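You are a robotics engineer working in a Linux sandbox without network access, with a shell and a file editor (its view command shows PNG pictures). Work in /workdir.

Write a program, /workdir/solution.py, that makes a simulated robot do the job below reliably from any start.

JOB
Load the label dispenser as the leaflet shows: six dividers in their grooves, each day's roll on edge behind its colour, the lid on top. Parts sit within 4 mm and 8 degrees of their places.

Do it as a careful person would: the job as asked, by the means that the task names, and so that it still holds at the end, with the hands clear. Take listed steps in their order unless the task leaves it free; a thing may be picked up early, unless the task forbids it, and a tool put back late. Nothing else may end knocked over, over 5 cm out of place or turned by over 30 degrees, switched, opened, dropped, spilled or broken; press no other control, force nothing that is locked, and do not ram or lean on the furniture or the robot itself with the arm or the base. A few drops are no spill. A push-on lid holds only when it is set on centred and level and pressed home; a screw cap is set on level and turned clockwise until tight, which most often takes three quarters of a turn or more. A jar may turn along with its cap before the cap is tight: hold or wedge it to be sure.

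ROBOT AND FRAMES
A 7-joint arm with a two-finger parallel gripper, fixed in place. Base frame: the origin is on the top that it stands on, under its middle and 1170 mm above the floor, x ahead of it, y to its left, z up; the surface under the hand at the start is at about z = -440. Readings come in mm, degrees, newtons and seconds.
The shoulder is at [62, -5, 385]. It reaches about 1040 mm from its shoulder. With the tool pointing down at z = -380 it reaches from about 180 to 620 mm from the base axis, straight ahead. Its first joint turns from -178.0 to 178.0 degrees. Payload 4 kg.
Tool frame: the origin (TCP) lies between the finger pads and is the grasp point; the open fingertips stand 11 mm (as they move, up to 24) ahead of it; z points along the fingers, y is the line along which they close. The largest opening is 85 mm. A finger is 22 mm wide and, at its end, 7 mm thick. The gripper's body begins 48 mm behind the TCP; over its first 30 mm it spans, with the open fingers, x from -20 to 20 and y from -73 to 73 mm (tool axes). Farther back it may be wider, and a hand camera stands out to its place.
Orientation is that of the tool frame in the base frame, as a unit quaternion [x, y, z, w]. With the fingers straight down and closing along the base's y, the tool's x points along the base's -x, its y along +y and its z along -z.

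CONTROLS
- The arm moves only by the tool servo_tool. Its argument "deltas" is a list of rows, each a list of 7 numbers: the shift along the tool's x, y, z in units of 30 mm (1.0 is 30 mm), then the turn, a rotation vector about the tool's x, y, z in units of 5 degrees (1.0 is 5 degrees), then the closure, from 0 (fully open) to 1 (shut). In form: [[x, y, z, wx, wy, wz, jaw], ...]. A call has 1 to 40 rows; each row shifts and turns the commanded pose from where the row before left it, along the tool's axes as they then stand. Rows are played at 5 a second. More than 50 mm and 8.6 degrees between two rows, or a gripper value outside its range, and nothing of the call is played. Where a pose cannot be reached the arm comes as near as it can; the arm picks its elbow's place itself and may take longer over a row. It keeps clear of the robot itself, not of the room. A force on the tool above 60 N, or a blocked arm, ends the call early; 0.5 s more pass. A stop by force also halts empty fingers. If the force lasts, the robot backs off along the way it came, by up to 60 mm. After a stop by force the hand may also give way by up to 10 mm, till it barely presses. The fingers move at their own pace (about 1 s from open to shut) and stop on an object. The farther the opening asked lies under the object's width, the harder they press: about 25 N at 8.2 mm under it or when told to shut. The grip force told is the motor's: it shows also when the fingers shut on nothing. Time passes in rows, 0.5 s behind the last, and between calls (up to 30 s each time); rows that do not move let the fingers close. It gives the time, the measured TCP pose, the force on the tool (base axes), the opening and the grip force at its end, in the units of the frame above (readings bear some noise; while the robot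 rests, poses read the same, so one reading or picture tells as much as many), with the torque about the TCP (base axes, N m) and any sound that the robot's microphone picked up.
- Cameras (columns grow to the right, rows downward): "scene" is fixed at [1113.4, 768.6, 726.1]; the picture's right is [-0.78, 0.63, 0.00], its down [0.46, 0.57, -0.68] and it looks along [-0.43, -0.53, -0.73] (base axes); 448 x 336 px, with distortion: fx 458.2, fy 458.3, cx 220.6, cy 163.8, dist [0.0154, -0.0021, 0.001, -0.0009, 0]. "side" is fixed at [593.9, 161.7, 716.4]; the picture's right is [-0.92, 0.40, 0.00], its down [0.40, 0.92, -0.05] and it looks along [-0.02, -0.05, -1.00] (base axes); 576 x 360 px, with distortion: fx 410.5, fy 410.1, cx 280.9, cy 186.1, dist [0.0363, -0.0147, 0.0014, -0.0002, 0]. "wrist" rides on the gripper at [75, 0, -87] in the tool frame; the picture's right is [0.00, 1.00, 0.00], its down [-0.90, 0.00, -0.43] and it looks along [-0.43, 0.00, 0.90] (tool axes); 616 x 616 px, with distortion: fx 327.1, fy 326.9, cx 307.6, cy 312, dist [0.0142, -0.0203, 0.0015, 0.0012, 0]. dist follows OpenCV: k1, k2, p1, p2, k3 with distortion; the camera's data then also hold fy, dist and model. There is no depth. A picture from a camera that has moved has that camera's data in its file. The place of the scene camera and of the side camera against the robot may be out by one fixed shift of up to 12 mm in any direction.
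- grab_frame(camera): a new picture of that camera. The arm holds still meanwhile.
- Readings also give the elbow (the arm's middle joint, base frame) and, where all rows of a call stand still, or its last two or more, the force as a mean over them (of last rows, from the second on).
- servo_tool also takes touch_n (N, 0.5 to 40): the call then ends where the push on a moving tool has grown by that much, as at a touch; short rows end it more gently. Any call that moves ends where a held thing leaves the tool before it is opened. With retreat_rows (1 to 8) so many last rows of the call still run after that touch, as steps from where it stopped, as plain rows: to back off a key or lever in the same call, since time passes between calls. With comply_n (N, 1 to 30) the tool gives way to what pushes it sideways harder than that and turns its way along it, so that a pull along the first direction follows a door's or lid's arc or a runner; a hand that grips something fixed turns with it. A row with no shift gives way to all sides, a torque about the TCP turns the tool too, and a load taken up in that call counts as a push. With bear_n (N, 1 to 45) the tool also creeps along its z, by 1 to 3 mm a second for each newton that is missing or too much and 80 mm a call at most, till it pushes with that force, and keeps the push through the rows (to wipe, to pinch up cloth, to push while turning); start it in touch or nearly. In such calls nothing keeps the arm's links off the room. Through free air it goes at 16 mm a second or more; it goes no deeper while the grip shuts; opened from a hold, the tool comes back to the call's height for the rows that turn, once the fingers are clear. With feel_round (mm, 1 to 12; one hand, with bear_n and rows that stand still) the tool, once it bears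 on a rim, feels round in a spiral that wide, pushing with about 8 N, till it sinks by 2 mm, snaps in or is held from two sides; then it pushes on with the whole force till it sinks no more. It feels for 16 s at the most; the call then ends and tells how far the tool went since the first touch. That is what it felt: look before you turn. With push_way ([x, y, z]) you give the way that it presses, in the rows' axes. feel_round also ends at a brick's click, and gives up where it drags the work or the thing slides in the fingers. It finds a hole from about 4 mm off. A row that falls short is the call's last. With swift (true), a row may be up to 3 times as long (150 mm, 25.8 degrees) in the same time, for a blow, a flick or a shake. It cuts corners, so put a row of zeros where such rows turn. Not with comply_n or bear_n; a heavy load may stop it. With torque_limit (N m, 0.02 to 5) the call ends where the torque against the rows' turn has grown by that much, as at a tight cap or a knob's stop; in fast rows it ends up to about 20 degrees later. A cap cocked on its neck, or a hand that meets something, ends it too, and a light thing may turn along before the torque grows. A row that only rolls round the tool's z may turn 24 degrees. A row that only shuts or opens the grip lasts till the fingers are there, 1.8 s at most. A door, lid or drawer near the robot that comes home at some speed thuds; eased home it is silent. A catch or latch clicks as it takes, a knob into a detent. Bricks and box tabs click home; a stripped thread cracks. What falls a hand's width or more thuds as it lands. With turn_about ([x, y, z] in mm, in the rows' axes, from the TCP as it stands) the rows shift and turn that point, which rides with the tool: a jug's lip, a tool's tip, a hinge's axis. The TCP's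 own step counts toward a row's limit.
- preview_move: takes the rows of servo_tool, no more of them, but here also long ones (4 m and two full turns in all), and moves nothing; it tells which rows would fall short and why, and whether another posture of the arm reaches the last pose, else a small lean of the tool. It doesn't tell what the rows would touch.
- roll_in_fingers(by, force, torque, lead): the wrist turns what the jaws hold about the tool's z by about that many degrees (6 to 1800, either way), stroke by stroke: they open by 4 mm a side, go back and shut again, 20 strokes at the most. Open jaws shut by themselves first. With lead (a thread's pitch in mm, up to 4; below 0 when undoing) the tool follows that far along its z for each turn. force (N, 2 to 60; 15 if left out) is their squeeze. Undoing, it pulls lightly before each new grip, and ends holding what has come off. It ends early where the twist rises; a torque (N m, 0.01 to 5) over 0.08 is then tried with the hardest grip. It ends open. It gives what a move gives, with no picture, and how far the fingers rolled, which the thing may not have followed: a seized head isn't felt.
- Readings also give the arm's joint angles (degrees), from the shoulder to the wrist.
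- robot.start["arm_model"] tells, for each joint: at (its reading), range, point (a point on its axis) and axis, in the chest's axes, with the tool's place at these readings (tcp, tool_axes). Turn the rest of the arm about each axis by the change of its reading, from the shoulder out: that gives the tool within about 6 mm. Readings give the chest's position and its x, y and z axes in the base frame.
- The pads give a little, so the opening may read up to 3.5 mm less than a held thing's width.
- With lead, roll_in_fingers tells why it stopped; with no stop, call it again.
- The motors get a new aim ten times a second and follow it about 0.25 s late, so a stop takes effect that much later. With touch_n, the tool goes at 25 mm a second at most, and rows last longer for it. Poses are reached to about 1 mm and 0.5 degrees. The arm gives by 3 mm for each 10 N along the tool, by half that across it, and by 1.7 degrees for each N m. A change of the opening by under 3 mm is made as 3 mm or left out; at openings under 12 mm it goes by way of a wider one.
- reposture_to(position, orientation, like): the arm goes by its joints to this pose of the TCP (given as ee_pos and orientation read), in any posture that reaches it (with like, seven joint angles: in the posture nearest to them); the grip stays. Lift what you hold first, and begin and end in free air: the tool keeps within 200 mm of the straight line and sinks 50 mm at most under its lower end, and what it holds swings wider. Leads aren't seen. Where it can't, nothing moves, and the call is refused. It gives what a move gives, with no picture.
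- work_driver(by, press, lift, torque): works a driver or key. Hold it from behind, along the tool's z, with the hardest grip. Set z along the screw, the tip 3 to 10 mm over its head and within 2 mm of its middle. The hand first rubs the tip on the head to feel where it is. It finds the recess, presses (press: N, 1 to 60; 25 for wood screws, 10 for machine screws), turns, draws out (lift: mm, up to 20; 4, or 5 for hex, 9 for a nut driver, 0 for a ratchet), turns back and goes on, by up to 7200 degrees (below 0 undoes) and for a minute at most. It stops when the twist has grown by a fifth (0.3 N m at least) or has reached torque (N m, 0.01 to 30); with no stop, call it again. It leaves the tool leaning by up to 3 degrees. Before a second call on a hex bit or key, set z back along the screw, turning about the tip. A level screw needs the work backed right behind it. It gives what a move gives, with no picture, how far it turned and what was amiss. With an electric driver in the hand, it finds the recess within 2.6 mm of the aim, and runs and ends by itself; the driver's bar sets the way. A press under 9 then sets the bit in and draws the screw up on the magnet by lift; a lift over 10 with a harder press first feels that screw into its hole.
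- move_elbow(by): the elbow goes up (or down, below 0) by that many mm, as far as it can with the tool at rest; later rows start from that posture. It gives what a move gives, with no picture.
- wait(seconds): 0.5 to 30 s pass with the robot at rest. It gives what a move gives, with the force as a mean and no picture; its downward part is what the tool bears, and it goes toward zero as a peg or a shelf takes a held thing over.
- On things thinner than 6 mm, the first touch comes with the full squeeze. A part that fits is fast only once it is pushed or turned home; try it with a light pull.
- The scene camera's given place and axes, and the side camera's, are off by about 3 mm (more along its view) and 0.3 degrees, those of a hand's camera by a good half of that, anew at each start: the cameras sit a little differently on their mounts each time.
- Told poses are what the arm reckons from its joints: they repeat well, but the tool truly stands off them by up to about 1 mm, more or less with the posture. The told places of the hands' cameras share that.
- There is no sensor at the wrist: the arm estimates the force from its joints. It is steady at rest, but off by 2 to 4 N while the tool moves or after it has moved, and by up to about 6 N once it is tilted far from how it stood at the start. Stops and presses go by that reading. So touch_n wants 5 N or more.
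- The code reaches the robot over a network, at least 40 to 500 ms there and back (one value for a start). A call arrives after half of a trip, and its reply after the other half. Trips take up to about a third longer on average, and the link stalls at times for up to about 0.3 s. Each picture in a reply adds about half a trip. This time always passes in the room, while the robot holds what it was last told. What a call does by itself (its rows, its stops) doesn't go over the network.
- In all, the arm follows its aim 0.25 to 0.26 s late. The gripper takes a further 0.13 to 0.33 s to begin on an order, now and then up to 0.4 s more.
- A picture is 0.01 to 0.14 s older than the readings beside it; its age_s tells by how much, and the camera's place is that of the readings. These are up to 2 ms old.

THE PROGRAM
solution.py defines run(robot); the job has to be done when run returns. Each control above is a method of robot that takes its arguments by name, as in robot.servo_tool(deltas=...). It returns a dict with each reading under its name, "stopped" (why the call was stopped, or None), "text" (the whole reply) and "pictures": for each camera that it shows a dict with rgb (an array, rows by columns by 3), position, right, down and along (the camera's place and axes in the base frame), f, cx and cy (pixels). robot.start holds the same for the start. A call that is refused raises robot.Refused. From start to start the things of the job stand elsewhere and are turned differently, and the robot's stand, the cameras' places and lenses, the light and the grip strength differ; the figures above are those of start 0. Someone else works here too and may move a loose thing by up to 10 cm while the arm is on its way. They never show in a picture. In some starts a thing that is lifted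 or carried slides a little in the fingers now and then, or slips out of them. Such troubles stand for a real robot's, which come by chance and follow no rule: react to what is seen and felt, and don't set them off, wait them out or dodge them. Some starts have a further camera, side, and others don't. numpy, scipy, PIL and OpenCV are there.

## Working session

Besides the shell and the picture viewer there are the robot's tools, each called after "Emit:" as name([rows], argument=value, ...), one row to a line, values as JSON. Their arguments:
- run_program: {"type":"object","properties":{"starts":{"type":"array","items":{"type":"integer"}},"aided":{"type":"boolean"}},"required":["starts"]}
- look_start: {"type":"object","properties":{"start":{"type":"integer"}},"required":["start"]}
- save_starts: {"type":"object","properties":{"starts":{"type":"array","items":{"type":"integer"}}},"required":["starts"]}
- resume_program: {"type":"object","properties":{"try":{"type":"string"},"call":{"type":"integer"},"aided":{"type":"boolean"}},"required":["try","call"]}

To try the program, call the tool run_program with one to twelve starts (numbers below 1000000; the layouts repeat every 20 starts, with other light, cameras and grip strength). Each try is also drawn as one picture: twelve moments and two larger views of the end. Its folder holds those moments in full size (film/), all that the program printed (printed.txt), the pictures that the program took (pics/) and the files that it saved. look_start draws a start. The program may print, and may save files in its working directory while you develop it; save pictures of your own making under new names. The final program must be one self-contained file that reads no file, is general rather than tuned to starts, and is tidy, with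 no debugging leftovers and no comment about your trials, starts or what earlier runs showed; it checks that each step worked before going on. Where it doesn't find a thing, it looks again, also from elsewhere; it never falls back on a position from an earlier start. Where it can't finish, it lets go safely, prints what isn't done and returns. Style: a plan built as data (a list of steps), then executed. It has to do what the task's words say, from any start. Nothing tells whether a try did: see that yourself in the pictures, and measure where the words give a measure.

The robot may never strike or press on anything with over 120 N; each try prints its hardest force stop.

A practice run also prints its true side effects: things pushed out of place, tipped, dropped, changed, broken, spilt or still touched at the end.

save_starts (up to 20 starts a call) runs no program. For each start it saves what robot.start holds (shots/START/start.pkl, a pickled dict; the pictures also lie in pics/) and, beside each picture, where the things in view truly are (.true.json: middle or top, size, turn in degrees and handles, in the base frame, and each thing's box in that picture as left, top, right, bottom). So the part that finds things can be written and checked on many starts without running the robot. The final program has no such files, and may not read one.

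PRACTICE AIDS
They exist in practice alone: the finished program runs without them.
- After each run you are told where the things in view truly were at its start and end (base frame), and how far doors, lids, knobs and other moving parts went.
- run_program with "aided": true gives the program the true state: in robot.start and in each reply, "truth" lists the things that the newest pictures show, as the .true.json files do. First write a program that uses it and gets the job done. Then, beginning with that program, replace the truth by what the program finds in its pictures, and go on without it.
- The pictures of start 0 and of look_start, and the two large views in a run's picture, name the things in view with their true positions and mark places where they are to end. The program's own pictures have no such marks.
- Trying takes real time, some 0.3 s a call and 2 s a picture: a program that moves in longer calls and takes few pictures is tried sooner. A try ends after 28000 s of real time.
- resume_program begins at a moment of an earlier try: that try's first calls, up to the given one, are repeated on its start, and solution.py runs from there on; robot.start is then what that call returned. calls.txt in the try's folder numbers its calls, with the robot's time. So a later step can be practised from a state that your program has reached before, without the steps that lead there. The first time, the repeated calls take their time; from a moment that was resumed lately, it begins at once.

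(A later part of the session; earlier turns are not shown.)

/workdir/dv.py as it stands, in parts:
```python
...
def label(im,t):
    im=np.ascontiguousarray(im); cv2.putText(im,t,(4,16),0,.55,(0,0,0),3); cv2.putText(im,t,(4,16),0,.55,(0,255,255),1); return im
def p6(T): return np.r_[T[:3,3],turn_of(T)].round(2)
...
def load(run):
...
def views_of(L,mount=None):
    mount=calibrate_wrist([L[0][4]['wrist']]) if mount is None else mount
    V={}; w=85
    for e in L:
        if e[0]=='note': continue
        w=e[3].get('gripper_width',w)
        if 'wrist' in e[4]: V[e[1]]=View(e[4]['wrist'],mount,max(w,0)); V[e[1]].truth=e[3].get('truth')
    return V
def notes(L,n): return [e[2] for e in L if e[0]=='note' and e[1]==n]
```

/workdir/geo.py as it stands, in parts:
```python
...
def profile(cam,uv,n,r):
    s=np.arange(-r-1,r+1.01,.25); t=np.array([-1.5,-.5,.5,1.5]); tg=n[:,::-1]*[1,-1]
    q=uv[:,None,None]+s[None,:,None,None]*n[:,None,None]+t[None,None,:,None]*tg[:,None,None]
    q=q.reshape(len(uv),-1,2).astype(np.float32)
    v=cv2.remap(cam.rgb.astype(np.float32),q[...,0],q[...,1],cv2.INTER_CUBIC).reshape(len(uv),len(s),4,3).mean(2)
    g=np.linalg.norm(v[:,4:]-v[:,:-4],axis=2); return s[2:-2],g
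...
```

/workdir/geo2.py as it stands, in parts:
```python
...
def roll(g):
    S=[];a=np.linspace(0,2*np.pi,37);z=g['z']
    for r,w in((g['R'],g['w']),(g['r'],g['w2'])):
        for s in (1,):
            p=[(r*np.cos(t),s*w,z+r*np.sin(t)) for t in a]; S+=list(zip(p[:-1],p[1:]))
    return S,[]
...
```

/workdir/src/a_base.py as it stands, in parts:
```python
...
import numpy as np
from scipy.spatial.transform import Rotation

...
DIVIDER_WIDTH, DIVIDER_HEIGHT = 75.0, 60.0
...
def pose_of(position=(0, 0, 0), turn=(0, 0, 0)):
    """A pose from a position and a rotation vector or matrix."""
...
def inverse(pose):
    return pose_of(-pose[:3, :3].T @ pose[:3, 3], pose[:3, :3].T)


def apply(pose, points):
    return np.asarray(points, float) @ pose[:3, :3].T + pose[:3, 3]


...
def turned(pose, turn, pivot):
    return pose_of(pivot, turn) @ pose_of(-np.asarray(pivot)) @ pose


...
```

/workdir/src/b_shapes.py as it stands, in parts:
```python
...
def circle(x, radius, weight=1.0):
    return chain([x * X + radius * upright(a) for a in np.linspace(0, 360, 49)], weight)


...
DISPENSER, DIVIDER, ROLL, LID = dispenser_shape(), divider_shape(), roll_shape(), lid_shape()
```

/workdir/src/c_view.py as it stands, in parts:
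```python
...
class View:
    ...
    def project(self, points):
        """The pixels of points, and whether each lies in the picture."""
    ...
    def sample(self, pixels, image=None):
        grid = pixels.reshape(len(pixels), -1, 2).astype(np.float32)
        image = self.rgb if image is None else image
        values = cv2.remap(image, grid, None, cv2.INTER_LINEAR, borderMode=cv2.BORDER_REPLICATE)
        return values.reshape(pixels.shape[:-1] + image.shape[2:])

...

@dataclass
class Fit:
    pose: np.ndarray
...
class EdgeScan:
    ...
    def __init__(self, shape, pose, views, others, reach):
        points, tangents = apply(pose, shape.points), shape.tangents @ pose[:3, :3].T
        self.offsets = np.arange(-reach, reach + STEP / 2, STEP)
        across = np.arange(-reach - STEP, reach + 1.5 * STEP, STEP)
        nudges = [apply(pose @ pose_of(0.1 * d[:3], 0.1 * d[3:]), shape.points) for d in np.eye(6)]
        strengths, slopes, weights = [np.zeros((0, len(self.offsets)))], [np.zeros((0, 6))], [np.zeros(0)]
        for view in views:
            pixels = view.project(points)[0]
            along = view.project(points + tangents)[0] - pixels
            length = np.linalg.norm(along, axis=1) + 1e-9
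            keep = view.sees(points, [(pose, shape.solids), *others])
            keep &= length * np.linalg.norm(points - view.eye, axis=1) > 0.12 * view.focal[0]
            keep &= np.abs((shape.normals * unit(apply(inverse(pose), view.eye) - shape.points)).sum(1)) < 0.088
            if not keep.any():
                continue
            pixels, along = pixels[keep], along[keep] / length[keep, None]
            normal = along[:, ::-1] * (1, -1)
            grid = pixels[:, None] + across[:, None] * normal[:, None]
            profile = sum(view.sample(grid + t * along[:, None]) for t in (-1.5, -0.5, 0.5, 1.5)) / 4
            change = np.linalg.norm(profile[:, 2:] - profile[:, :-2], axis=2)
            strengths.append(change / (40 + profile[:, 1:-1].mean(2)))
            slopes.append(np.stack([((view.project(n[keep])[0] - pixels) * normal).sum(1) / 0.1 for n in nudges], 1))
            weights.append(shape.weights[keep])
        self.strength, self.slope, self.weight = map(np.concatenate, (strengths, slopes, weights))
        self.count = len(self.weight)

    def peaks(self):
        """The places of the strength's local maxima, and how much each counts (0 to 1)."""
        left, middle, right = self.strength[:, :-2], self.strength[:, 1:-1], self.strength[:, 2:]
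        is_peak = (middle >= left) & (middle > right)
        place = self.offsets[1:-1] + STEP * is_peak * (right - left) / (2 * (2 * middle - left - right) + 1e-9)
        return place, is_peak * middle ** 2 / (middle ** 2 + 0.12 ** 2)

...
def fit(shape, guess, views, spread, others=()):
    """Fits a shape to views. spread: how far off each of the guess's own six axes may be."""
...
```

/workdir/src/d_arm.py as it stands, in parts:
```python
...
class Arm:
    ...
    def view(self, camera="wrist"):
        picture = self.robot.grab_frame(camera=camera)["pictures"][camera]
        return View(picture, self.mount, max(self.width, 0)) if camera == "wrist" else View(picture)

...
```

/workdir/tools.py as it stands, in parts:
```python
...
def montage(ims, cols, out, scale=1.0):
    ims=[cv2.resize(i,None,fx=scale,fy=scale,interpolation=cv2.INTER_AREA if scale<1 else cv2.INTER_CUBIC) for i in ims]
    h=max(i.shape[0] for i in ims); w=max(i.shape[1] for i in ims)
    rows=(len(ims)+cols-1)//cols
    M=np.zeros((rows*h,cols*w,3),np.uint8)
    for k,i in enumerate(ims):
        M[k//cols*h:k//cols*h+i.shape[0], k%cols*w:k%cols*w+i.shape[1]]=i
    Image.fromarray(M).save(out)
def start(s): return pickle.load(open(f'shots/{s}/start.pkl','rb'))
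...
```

View /workdir/v/a.png

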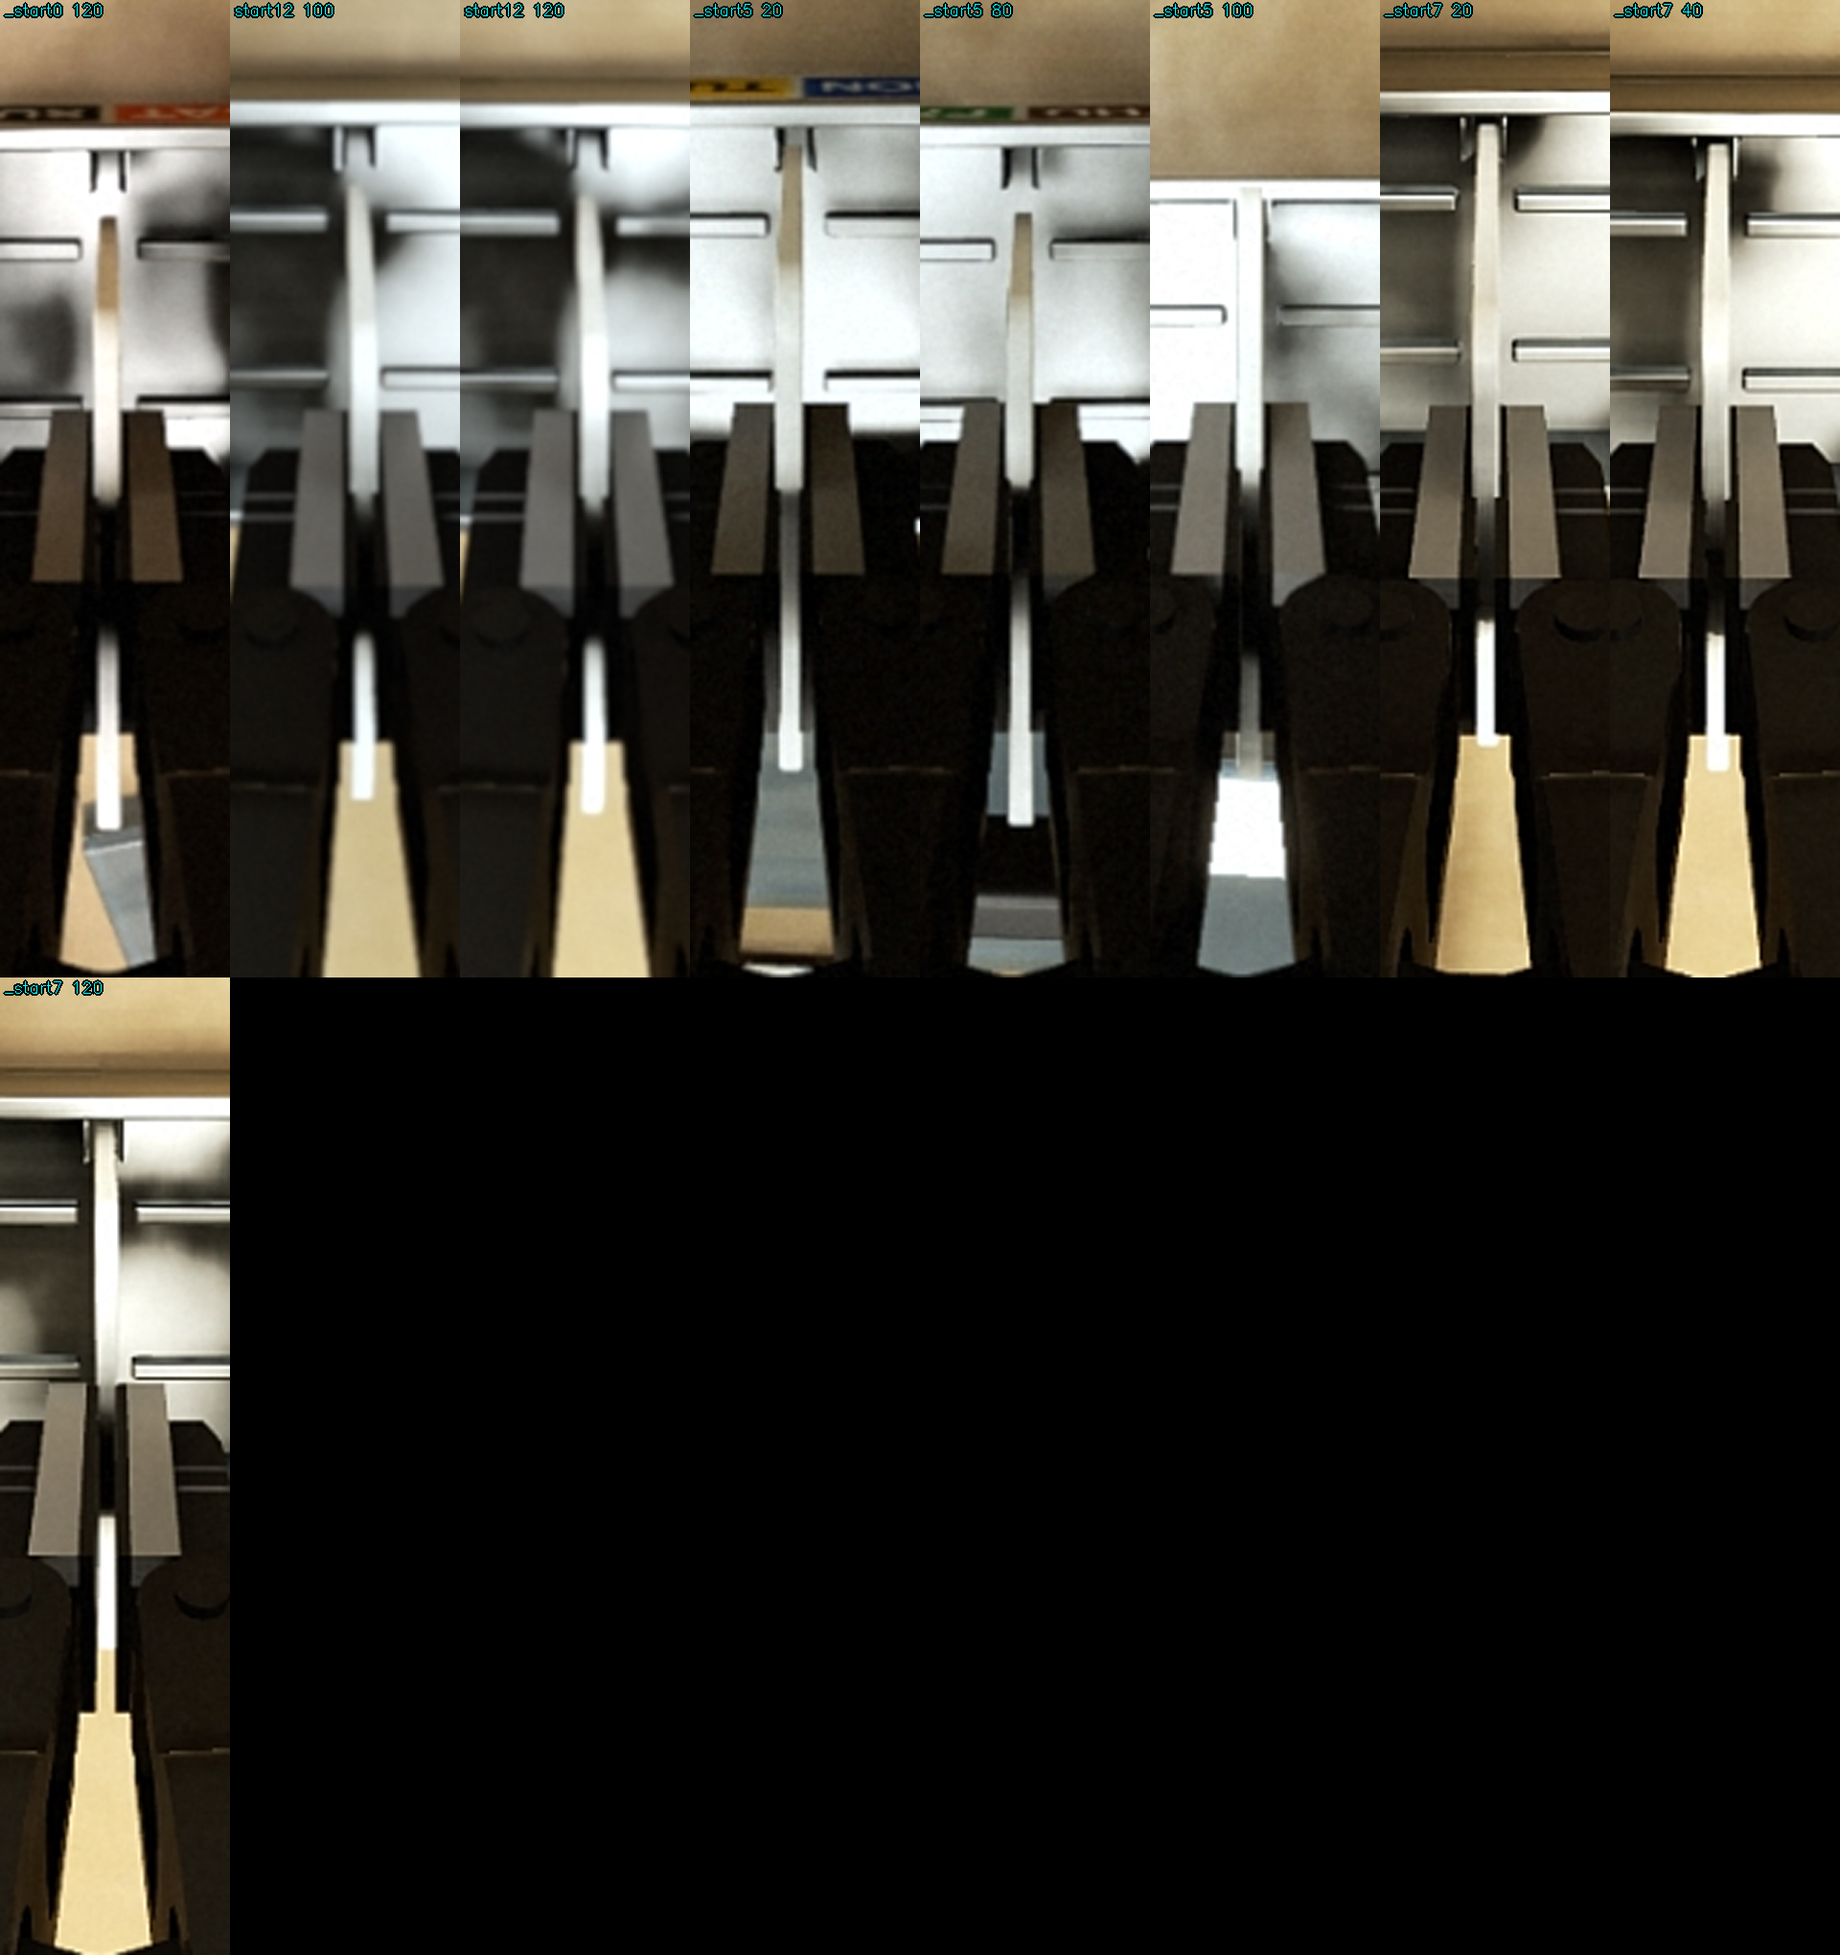

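```bash
cd /workdir && cat > t2.py <<'E'
from dv import *
montage([label(start(s)['pictures']['scene']['rgb'].copy(),str(s)) for s in range(20)],4,'v/a.png')
montage([label(start(s)['pictures']['wrist']['rgb'][:540].copy(),str(s)) for s in range(20)],5,'v/b.png',.62)
E
python t2.py
```

```text
(no output)
```

View /workdir/v/a.png

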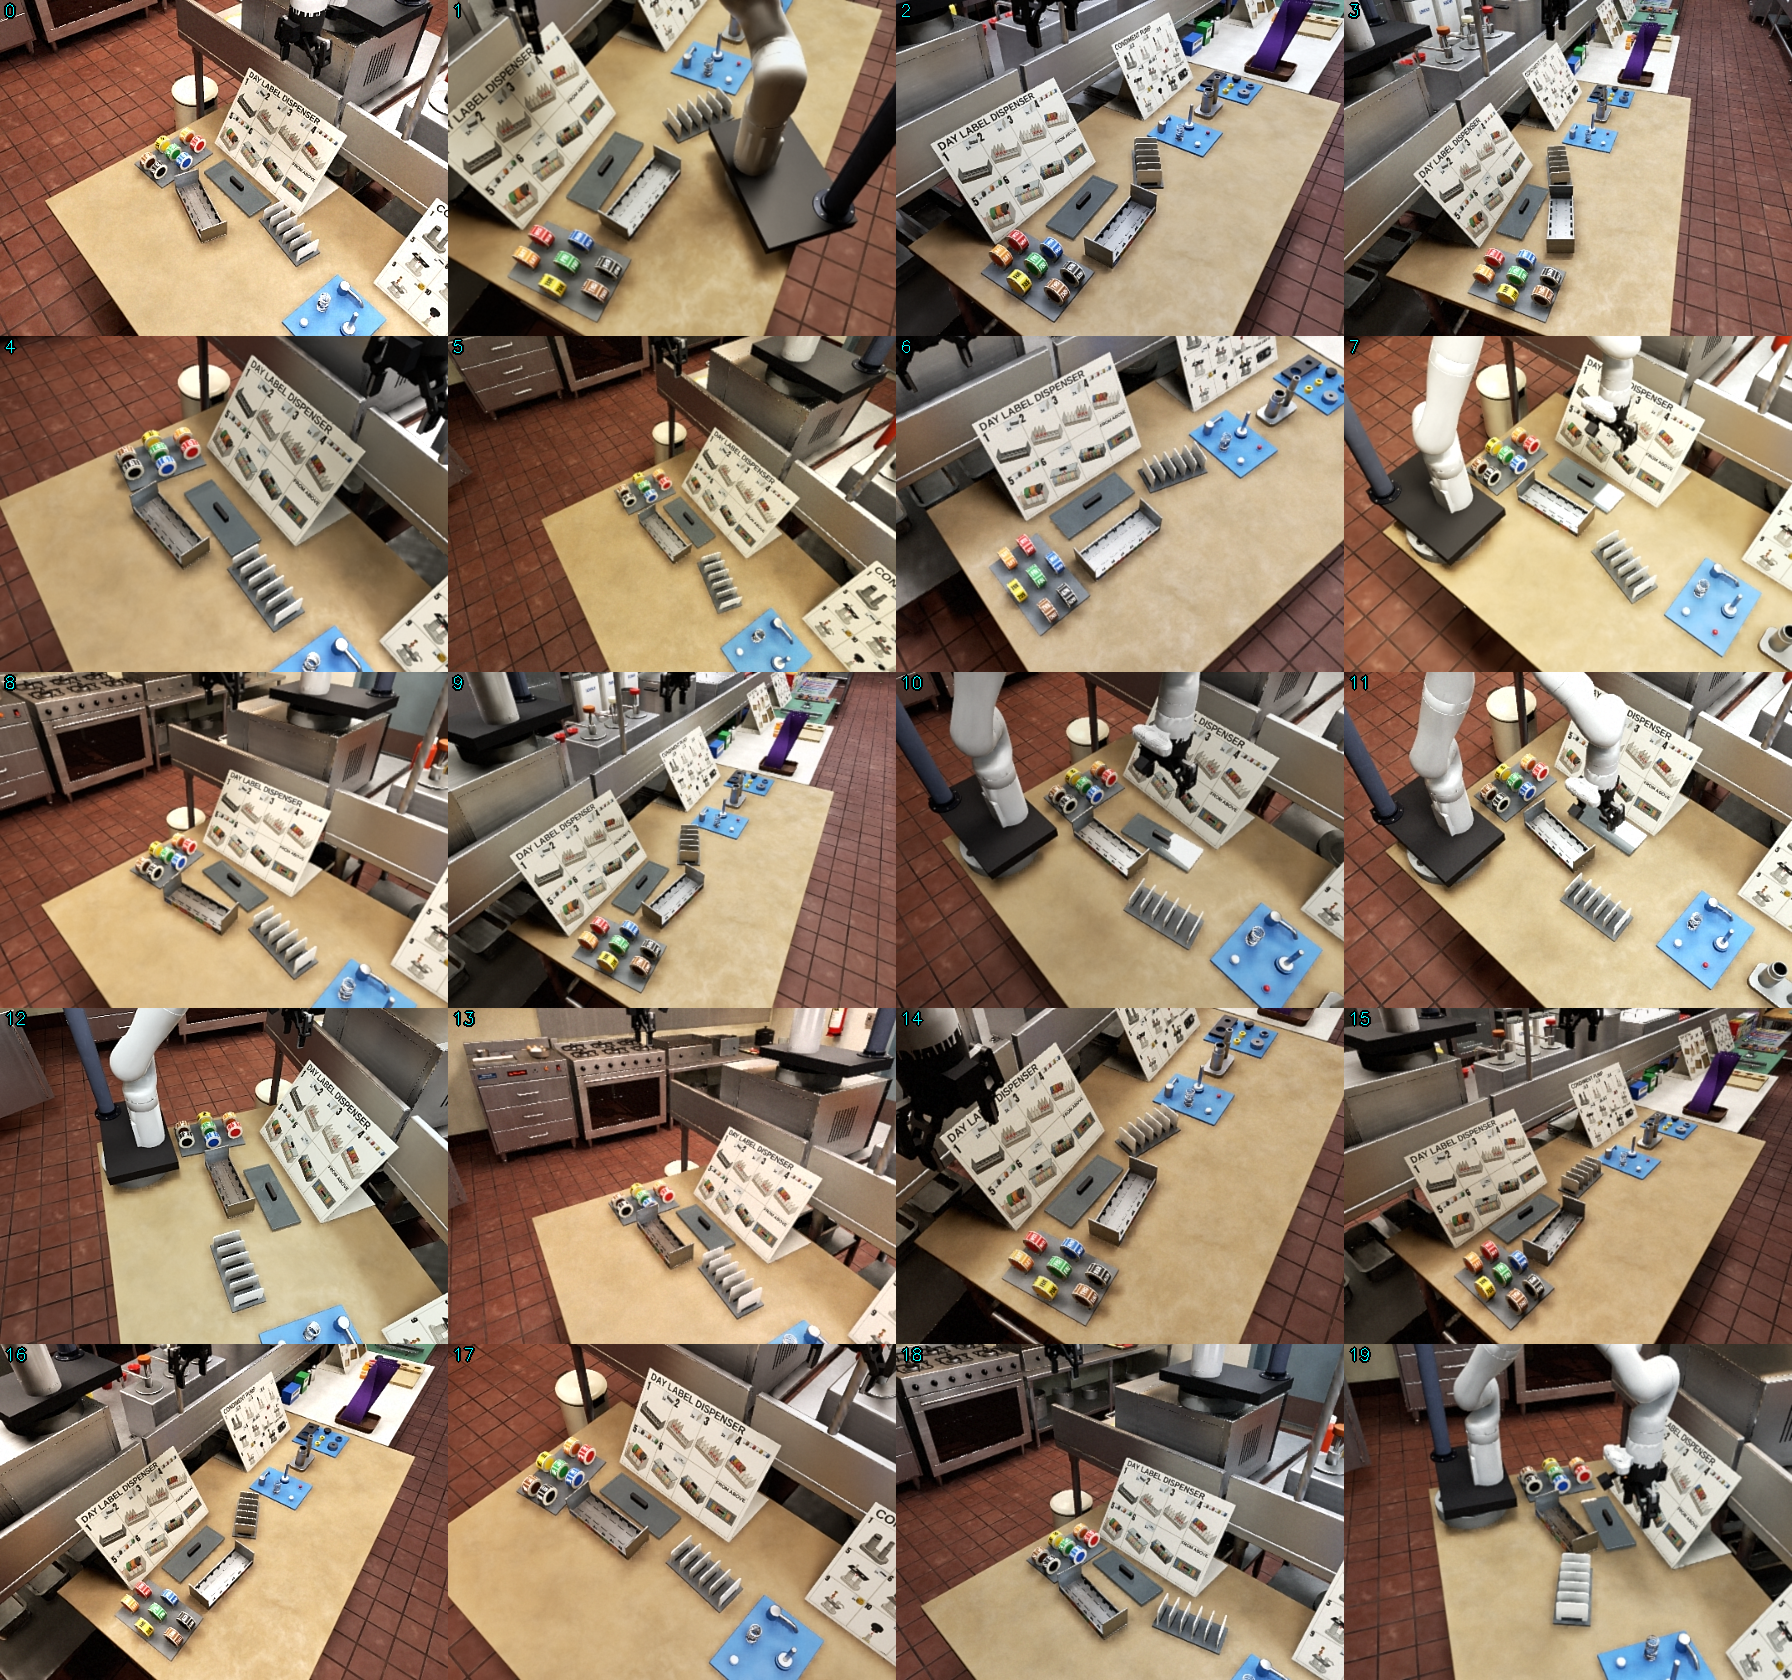

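View /workdir/v/b.png

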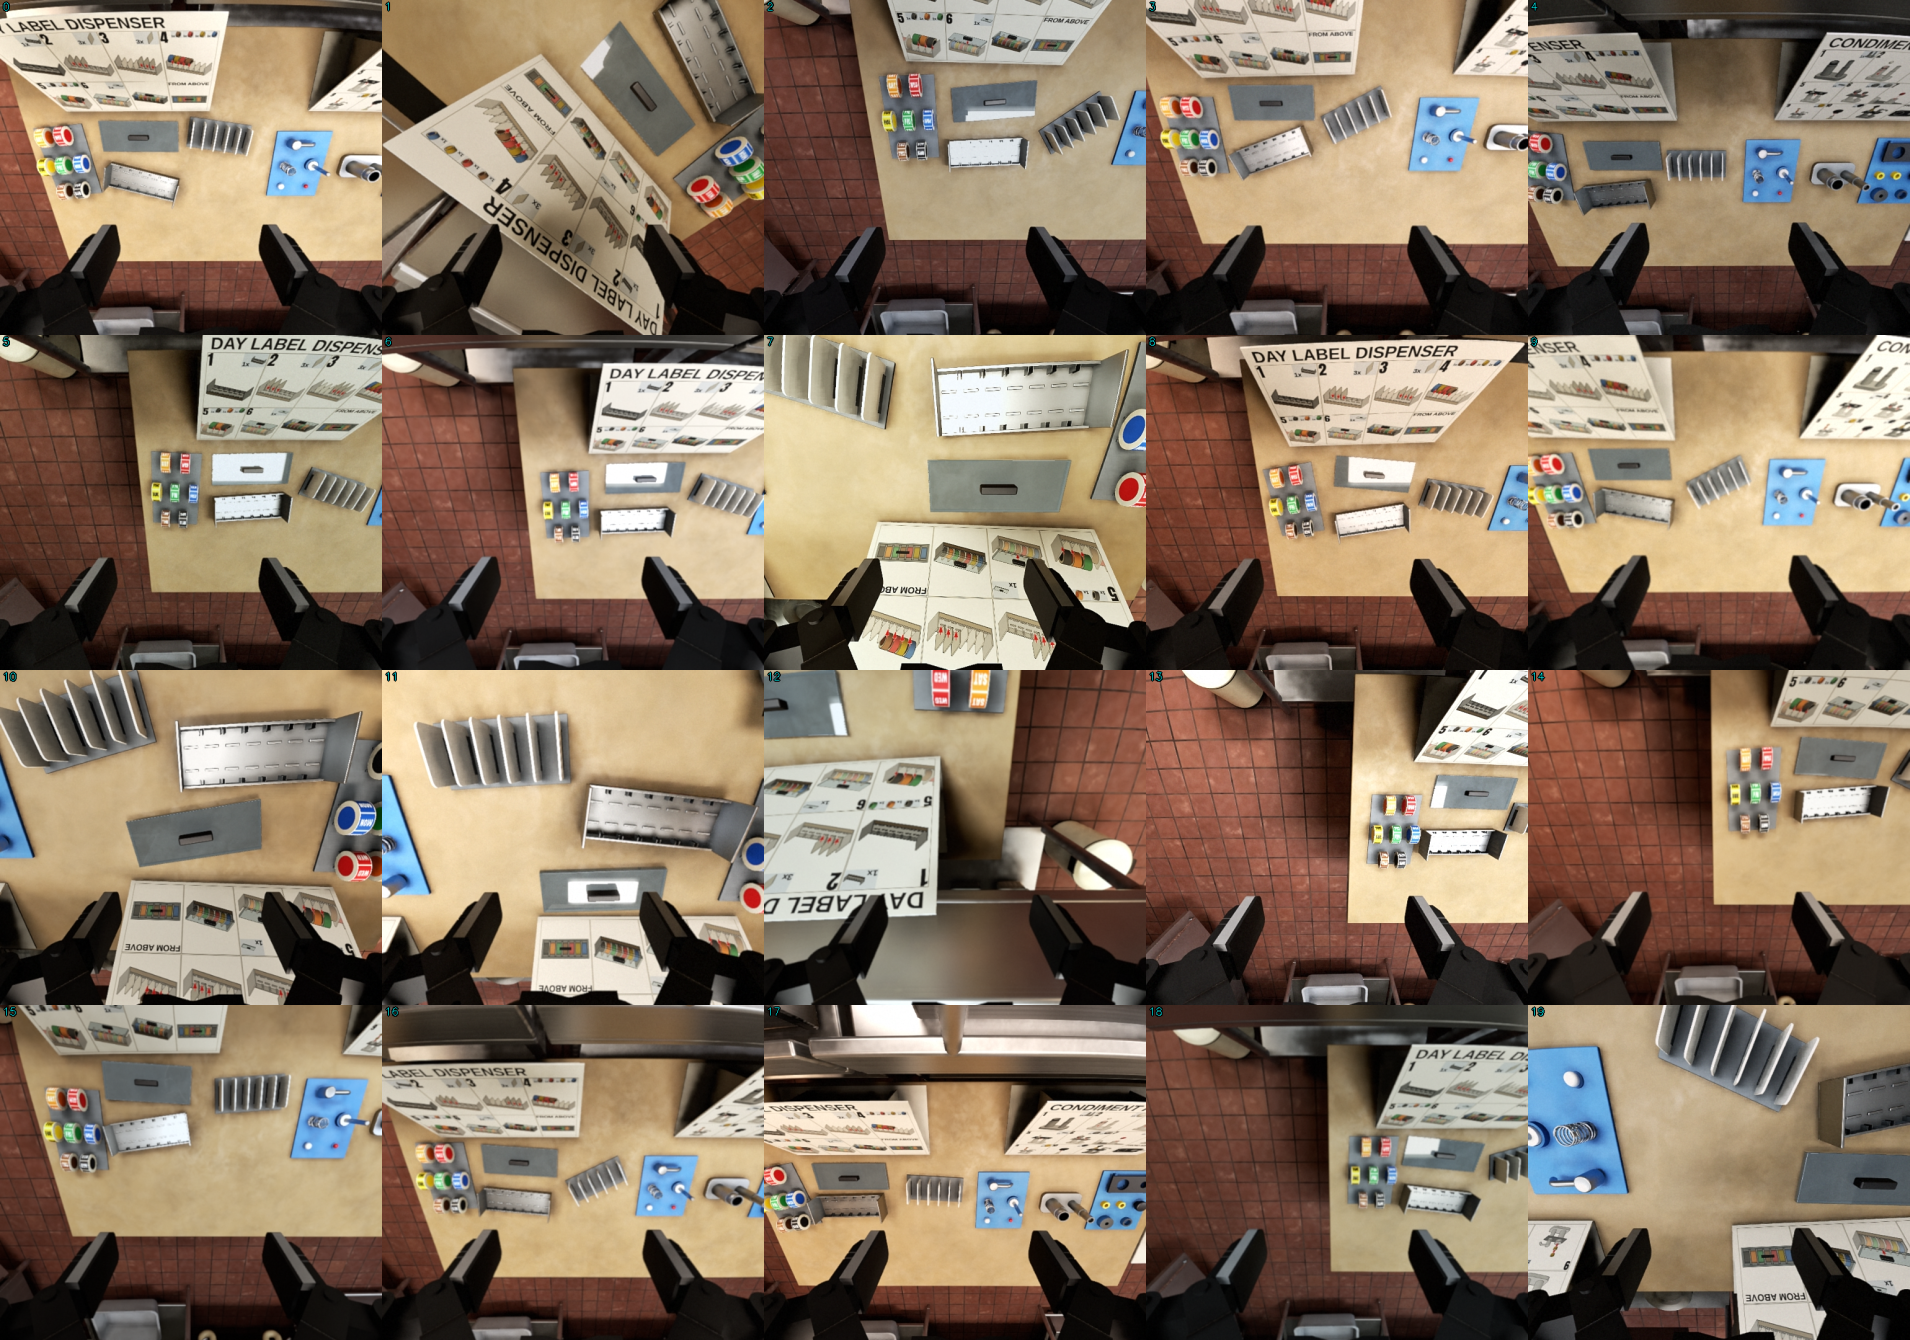

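```bash
cd /workdir && cat > src/c_z_hand.py <<'E'
def divider_in_hand(view, held):
    """The pose in the tool of a held divider, from the two ends of its edge, which is all that shows."""
    eye = apply(inverse(view.tool), view.eye) * (1, 0, 1)
    angles = np.arange(-14, 64, 0.1)
    arc = eye + 135 * np.stack([-np.sin(np.radians(angles)), 0 * angles, np.cos(np.radians(angles))], 1)
    left, middle, right = (
        view.sample(view.project(apply(view.tool, arc[:, None] + np.outer(ys, Y)))[0]).mean(1)
        for ys in ((-3.0, -2.5), (-0.6, 0, 0.6), (2.5, 3.0)))

    def along(line):
        return contrast(np.roll(line, 3, 0), np.roll(line, -3, 0))

    def mean_before(values):
        return np.mean([np.roll(values, k) for k in range(3, 18)], 0)

    across = edge_worth(np.maximum(along(middle) - np.minimum(along(left), along(right)), 0))
    across *= along(middle) / (maximum_filter1d(along(middle), 9) + 1e-6)
    sides = edge_worth(np.minimum(contrast(middle, left), contrast(middle, right)))
    ending = mean_before(sides) - np.roll(mean_before(sides), -20)
    near = across * (0.7 - 0.3 * ending)
    far = across * (0.8 + 0.2 * ending) * np.clip(mean_before(middle.mean(1)) / 90 - 0.3, 0, 1)

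    aside, drop, turn = (a.ravel() for a in np.meshgrid(
        np.arange(-3, 3.1, 0.5), np.arange(-3, 26, 0.25), np.arange(-7, 7.1, 0.25)))
    score = -0.5 * (aside / 0.9) ** 2 - 0.5 * (turn / (0.5 + 0.2 * np.clip(drop, 0, 8))) ** 2
    score -= np.minimum(0.5 * (drop / 1.2) ** 2, np.where(drop > 0, 1.2 + 0.03 * drop, 9))
    to_camera, pivot = np.sign(held[0, 1]), apply(inverse(held), 10 * Z)
    for sign, evidence in ((1, near), (-1, far)):
        corner = sign * np.array([0, to_camera * (DIVIDER_WIDTH / 2 - 5), 5 - DIVIDER_HEIGHT / 2])
        moved = Rotation.from_rotvec(np.outer(turn, X), degrees=True).apply(corner - pivot) + pivot
        ray = apply(held, moved + np.outer(aside, Y) - np.outer(drop, Z)) - eye
        tangent = np.arctan2(-ray[:, 0], ray[:, 2]) - sign * np.arcsin(5 / np.linalg.norm(ray, axis=1))
        score += 5 * np.interp(np.degrees(tangent), angles, evidence)
    best = np.argmax(score)
    note("ends", near, far, angles)
    return held @ turned(pose_of(aside[best] * Y - drop[best] * Z), turn[best] * X, pivot + aside[best] * Y - drop[best] * Z)
E
python - <<'E'
s=open('src/c_view.py').read()
s=s.replace('''@dataclass
class Fit:''','''def contrast(one, other):
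    return np.linalg.norm(one - other, axis=-1) / (40 + (one + other).mean(-1) / 2)


def edge_worth(strength):
    return strength ** 2 / (strength ** 2 + 0.12 ** 2)


@dataclass
class Fit:''')
s=s.replace('''            change = np.linalg.norm(profile[:, 2:] - profile[:, :-2], axis=2)
            strengths.append(change / (40 + profile[:, 1:-1].mean(2)))
''','''            strengths.append(contrast(profile[:, 2:], profile[:, :-2]))
''').replace("is_peak * middle ** 2 / (middle ** 2 + 0.12 ** 2)","is_peak * edge_worth(middle)")
open('src/c_view.py','w').write(s)
s=open('src/a_base.py').read().replace("from scipy.spatial","from scipy.ndimage import maximum_filter1d\nfrom scipy.spatial"); open('src/a_base.py','w').write(s)
E
cat >> dv.py <<'E'
_N=[]
def note(*a): _N.append(a)
E
cat > t3.py <<'E'
from dv import *
import dv,time
for d in sorted(glob.glob('runs/006_*')):
    L=load(d); V=views_of(L); print(d)
    for e in L:
        if e[0]=='note' and e[2][0]=='grip' and e[1]<122:
            n=e[1]; g=[a for a in notes(L,n+3) if a[0]=='in hand'][0][2]; held=inverse(V[n+3].tool)@g
            def tr(v):
                t=min([t for t in v.truth if t['name']=='divider'],key=lambda t:np.linalg.norm(np.array(t['centre'])-apply(v.tool,20*Z)))
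                return apply(inverse(held),apply(inverse(v.tool),t['centre']))[1:],t['tilt']
            y0=np.mean([tr(V[n+k])[0][0] for k in (3,5)]); held=held@pose_of(y0*Y)
            out=''
            for k in (3,5,8):
                t0=time.time(); h=divider_in_hand(V[n+k],held); dt=time.time()-t0; r=p6(inverse(held)@h); t,tilt=tr(V[n+k])
                out+=' | y %5.1f z %5.1f th %4.1f  (%4.1f %5.1f %d)'%(r[1],r[2],r[3],t[0],t[1],tilt)
            print(n,out)
print(dt)
E
python t3.py
```

```text
runs/006_start0
13  | y  -0.5 z  -0.8 th -0.0  (-0.1   1.2 0) | y  -0.5 z  -0.5 th -0.0  ( 0.1   0.6 0) | y  -0.5 z  -0.5 th -0.0  ( 0.3   1.0 0)
33  | y  -0.6 z   0.2 th -0.2  (-0.2   0.5 0) | y  -0.5 z  -0.8 th -0.0  ( 0.2   0.4 0) | y  -0.7 z  -0.8 th -0.5  (-0.3   0.4 0)
53  | y  -0.3 z -11.0 th -0.8  ( 0.2  -8.8 1) | y  -0.2 z -10.8 th -0.5  (-0.2  -9.4 1) | y   0.9 z  -4.5 th  1.0  ( 0.7  -9.3 0)
73  | y  -0.5 z  -0.5 th  0.0  (-0.4   0.4 1) | y  -0.5 z  -0.8 th  0.0  ( 0.4   0.7 0) | y  -0.6 z  -0.5 th -0.2  ( 0.7   0.5 0)
93  | y  -0.6 z  -1.5 th -0.2  ( 0.0  -0.7 0) | y  -0.1 z  -2.2 th -0.2  (-0.0  -0.8 0) | y   2.6 z  -5.0 th  2.8  ( 0.2  -0.6 0)
113  | y  -0.5 z  -0.8 th  0.0  (-0.3   1.3 0) | y  -0.5 z  -0.5 th  0.0  ( 0.3   0.7 0) | y   0.6 z   0.3 th  0.2  ( 0.5   1.5 3)
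runs/006_start12
13  | y   0.0 z  -1.0 th  0.0  (-0.4   1.1 0) | y   0.5 z  -0.8 th  0.0  ( 0.4   1.1 0) | y   0.0 z  -7.5 th  0.0  ( 0.4  -4.8 1)
33  | y  -0.1 z  -3.0 th -0.2  ( 0.1  -0.8 0) | y   0.5 z  -2.5 th  0.0  (-0.1  -1.0 0) | y   0.0 z  -2.8 th  0.0  ( 0.4  -1.0 0)
53  | y   0.5 z  -1.0 th -0.0  ( 0.1   1.1 0) | y   0.5 z  -1.0 th -0.0  (-0.1   1.3 0) | y   0.5 z  -1.0 th -0.0  ( 0.9   1.2 0)
73  | y   0.6 z  -0.8 th  0.2  (-0.2   0.9 0) | y   0.6 z  -0.8 th  0.2  ( 0.2   1.3 0) | y   0.6 z  -1.0 th  0.2  ( 0.4   0.6 0)
93  | y  -0.5 z  -3.0 th  0.0  (-0.0   0.1 0) | y   0.0 z  -2.5 th  0.0  ( 0.0  -0.8 0) | y   0.0 z  -2.5 th  0.0  (-0.6  -0.5 0)
113  | y   0.0 z  -1.5 th -0.0  (-0.1   0.6 0) | y   0.5 z  -1.0 th -0.0  ( 0.1   0.8 0) | y   0.6 z  -0.8 th  0.2  (-0.8   0.5 0)
runs/006_start5
13  | y  -0.1 z  -1.3 th -0.2  (-0.1   1.3 0) | y  -0.1 z  -1.0 th -0.2  ( 0.1   0.7 0) | y   0.0 z  -1.0 th -0.0  ( 0.4   1.7 0)
33  | y  -0.5 z  -1.0 th  0.0  (-0.2   0.9 0) | y  -0.1 z  -1.5 th -0.2  ( 0.2   0.3 0) | y  -1.1 z  -0.8 th -0.2  (-0.1   0.6 0)
53  | y  -0.0 z  -2.8 th -0.0  ( 0.1   0.9 0) | y  -0.5 z  -1.2 th -0.0  (-0.1   0.5 0) | y   2.6 z  -5.1 th  2.8  (-0.3   0.3 0)
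73  | y  -0.5 z   0.0 th  0.0  (-0.1   0.9 0) | y  -0.5 z  -1.5 th  0.0  ( 0.1   0.4 0) | y   0.6 z  -1.2 th  0.2  ( 0.6   1.1 2)
93  | y  -1.9 z  -1.4 th -1.0  ( 0.3  -0.4 0) | y  -0.2 z  -4.7 th -0.5  (-0.3   0.4 0) | y   0.1 z -13.0 th  0.2  (-0.4  -0.3 0)
runs/006_start7
13  | y   1.1 z  -1.3 th  0.2  (-0.4   0.2 0) | y   0.1 z  -2.8 th  0.2  ( 0.4   0.2 0) | y   0.7 z  -1.5 th  0.5  ( 0.0   0.1 0)
33  | y   0.6 z  -0.8 th  0.2  (-0.0   1.7 0) | y   0.1 z  -0.8 th  0.2  ( 0.0   1.8 0) | y   0.5 z  -0.8 th  0.0  (-0.4   1.6 0)
53  | y   0.1 z  -2.8 th  0.2  (-0.1   0.4 0) | y   0.1 z  -2.5 th  0.2  ( 0.1   0.8 0) | y  -2.5 z  -4.9 th -2.5  (-0.3   0.4 0)
73  | y   0.0 z  -1.0 th -0.0  (-0.0   1.3 0) | y   0.6 z  -0.8 th  0.2  ( 0.0   1.4 0) | y  -2.4 z  -3.9 th -2.2  (-0.2   1.4 0)
93  | y   0.4 z -14.8 th  1.0  ( 0.5 -11.9 1) | y   0.3 z -15.0 th  0.8  (-0.5 -12.1 1) | y  -0.0 z -15.2 th -0.0  ( 0.4 -11.8 0)
113  | y   0.1 z -21.0 th  0.2  (-0.1 -18.5 0) | y   0.1 z -21.0 th  0.2  ( 0.1 -17.8 0) | y  -1.4 z -22.1 th -2.2  (-0.1 -18.1 1)
0.02567434310913086
```

```bash
cd /workdir && cat > t2.py <<'E'
from dv import *
ims=[]
for d in ('runs/006_start0','runs/006_start7'):
    L=load(d); V=views_of(L); v=V[10]
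    P=notes(L,10)[0][2]
    for k in (2,3):
        g=P@pose_of(33*k*X); f=fit(DIVIDER,g,[v,V[8]],(1,2,1,.3,.3,.5),[(P@pose_of(33*j*X),DIVIDER.solids) for j in range(6) if j!=k]); print(p6(inverse(g)@f.pose),f.support)
        y,z=np.meshgrid(np.arange(-45,45,.1),np.arange(38,-38,-.1)); Q=apply(f.pose,np.stack([0*y-1.5,y,z],-1))
        im=v.sample(v.project(Q)[0]).astype(np.uint8).copy()
        for r,c in ((5,(255,0,0)),(8,(0,255,0))):
            for i in(-1,1):
                for j in(-1,1):
                    for a in range(0,91,10):
                        cv2.circle(im,(int(450+10*i*(37.5-r+r*np.cos(np.radians(a)))),int(380+10*j*(30-r+r*np.sin(np.radians(a))))),2,c,-1)
        ims.append(im)
montage(ims,2,'v/a.png')
E
python t2.py
```

```text
[ 1.29  1.49 -1.9   0.2  -0.06  0.14] 0.7132117810403888
[ 1.34  1.11 -1.19  0.11 -0.03  0.04] 0.762368017884837
[-0.22 -1.26 -1.14  0.31  0.39  0.15] 0.7393325439477981
[-0.01 -1.54 -1.27  0.27  0.37  0.1 ] 0.73261305888596
```

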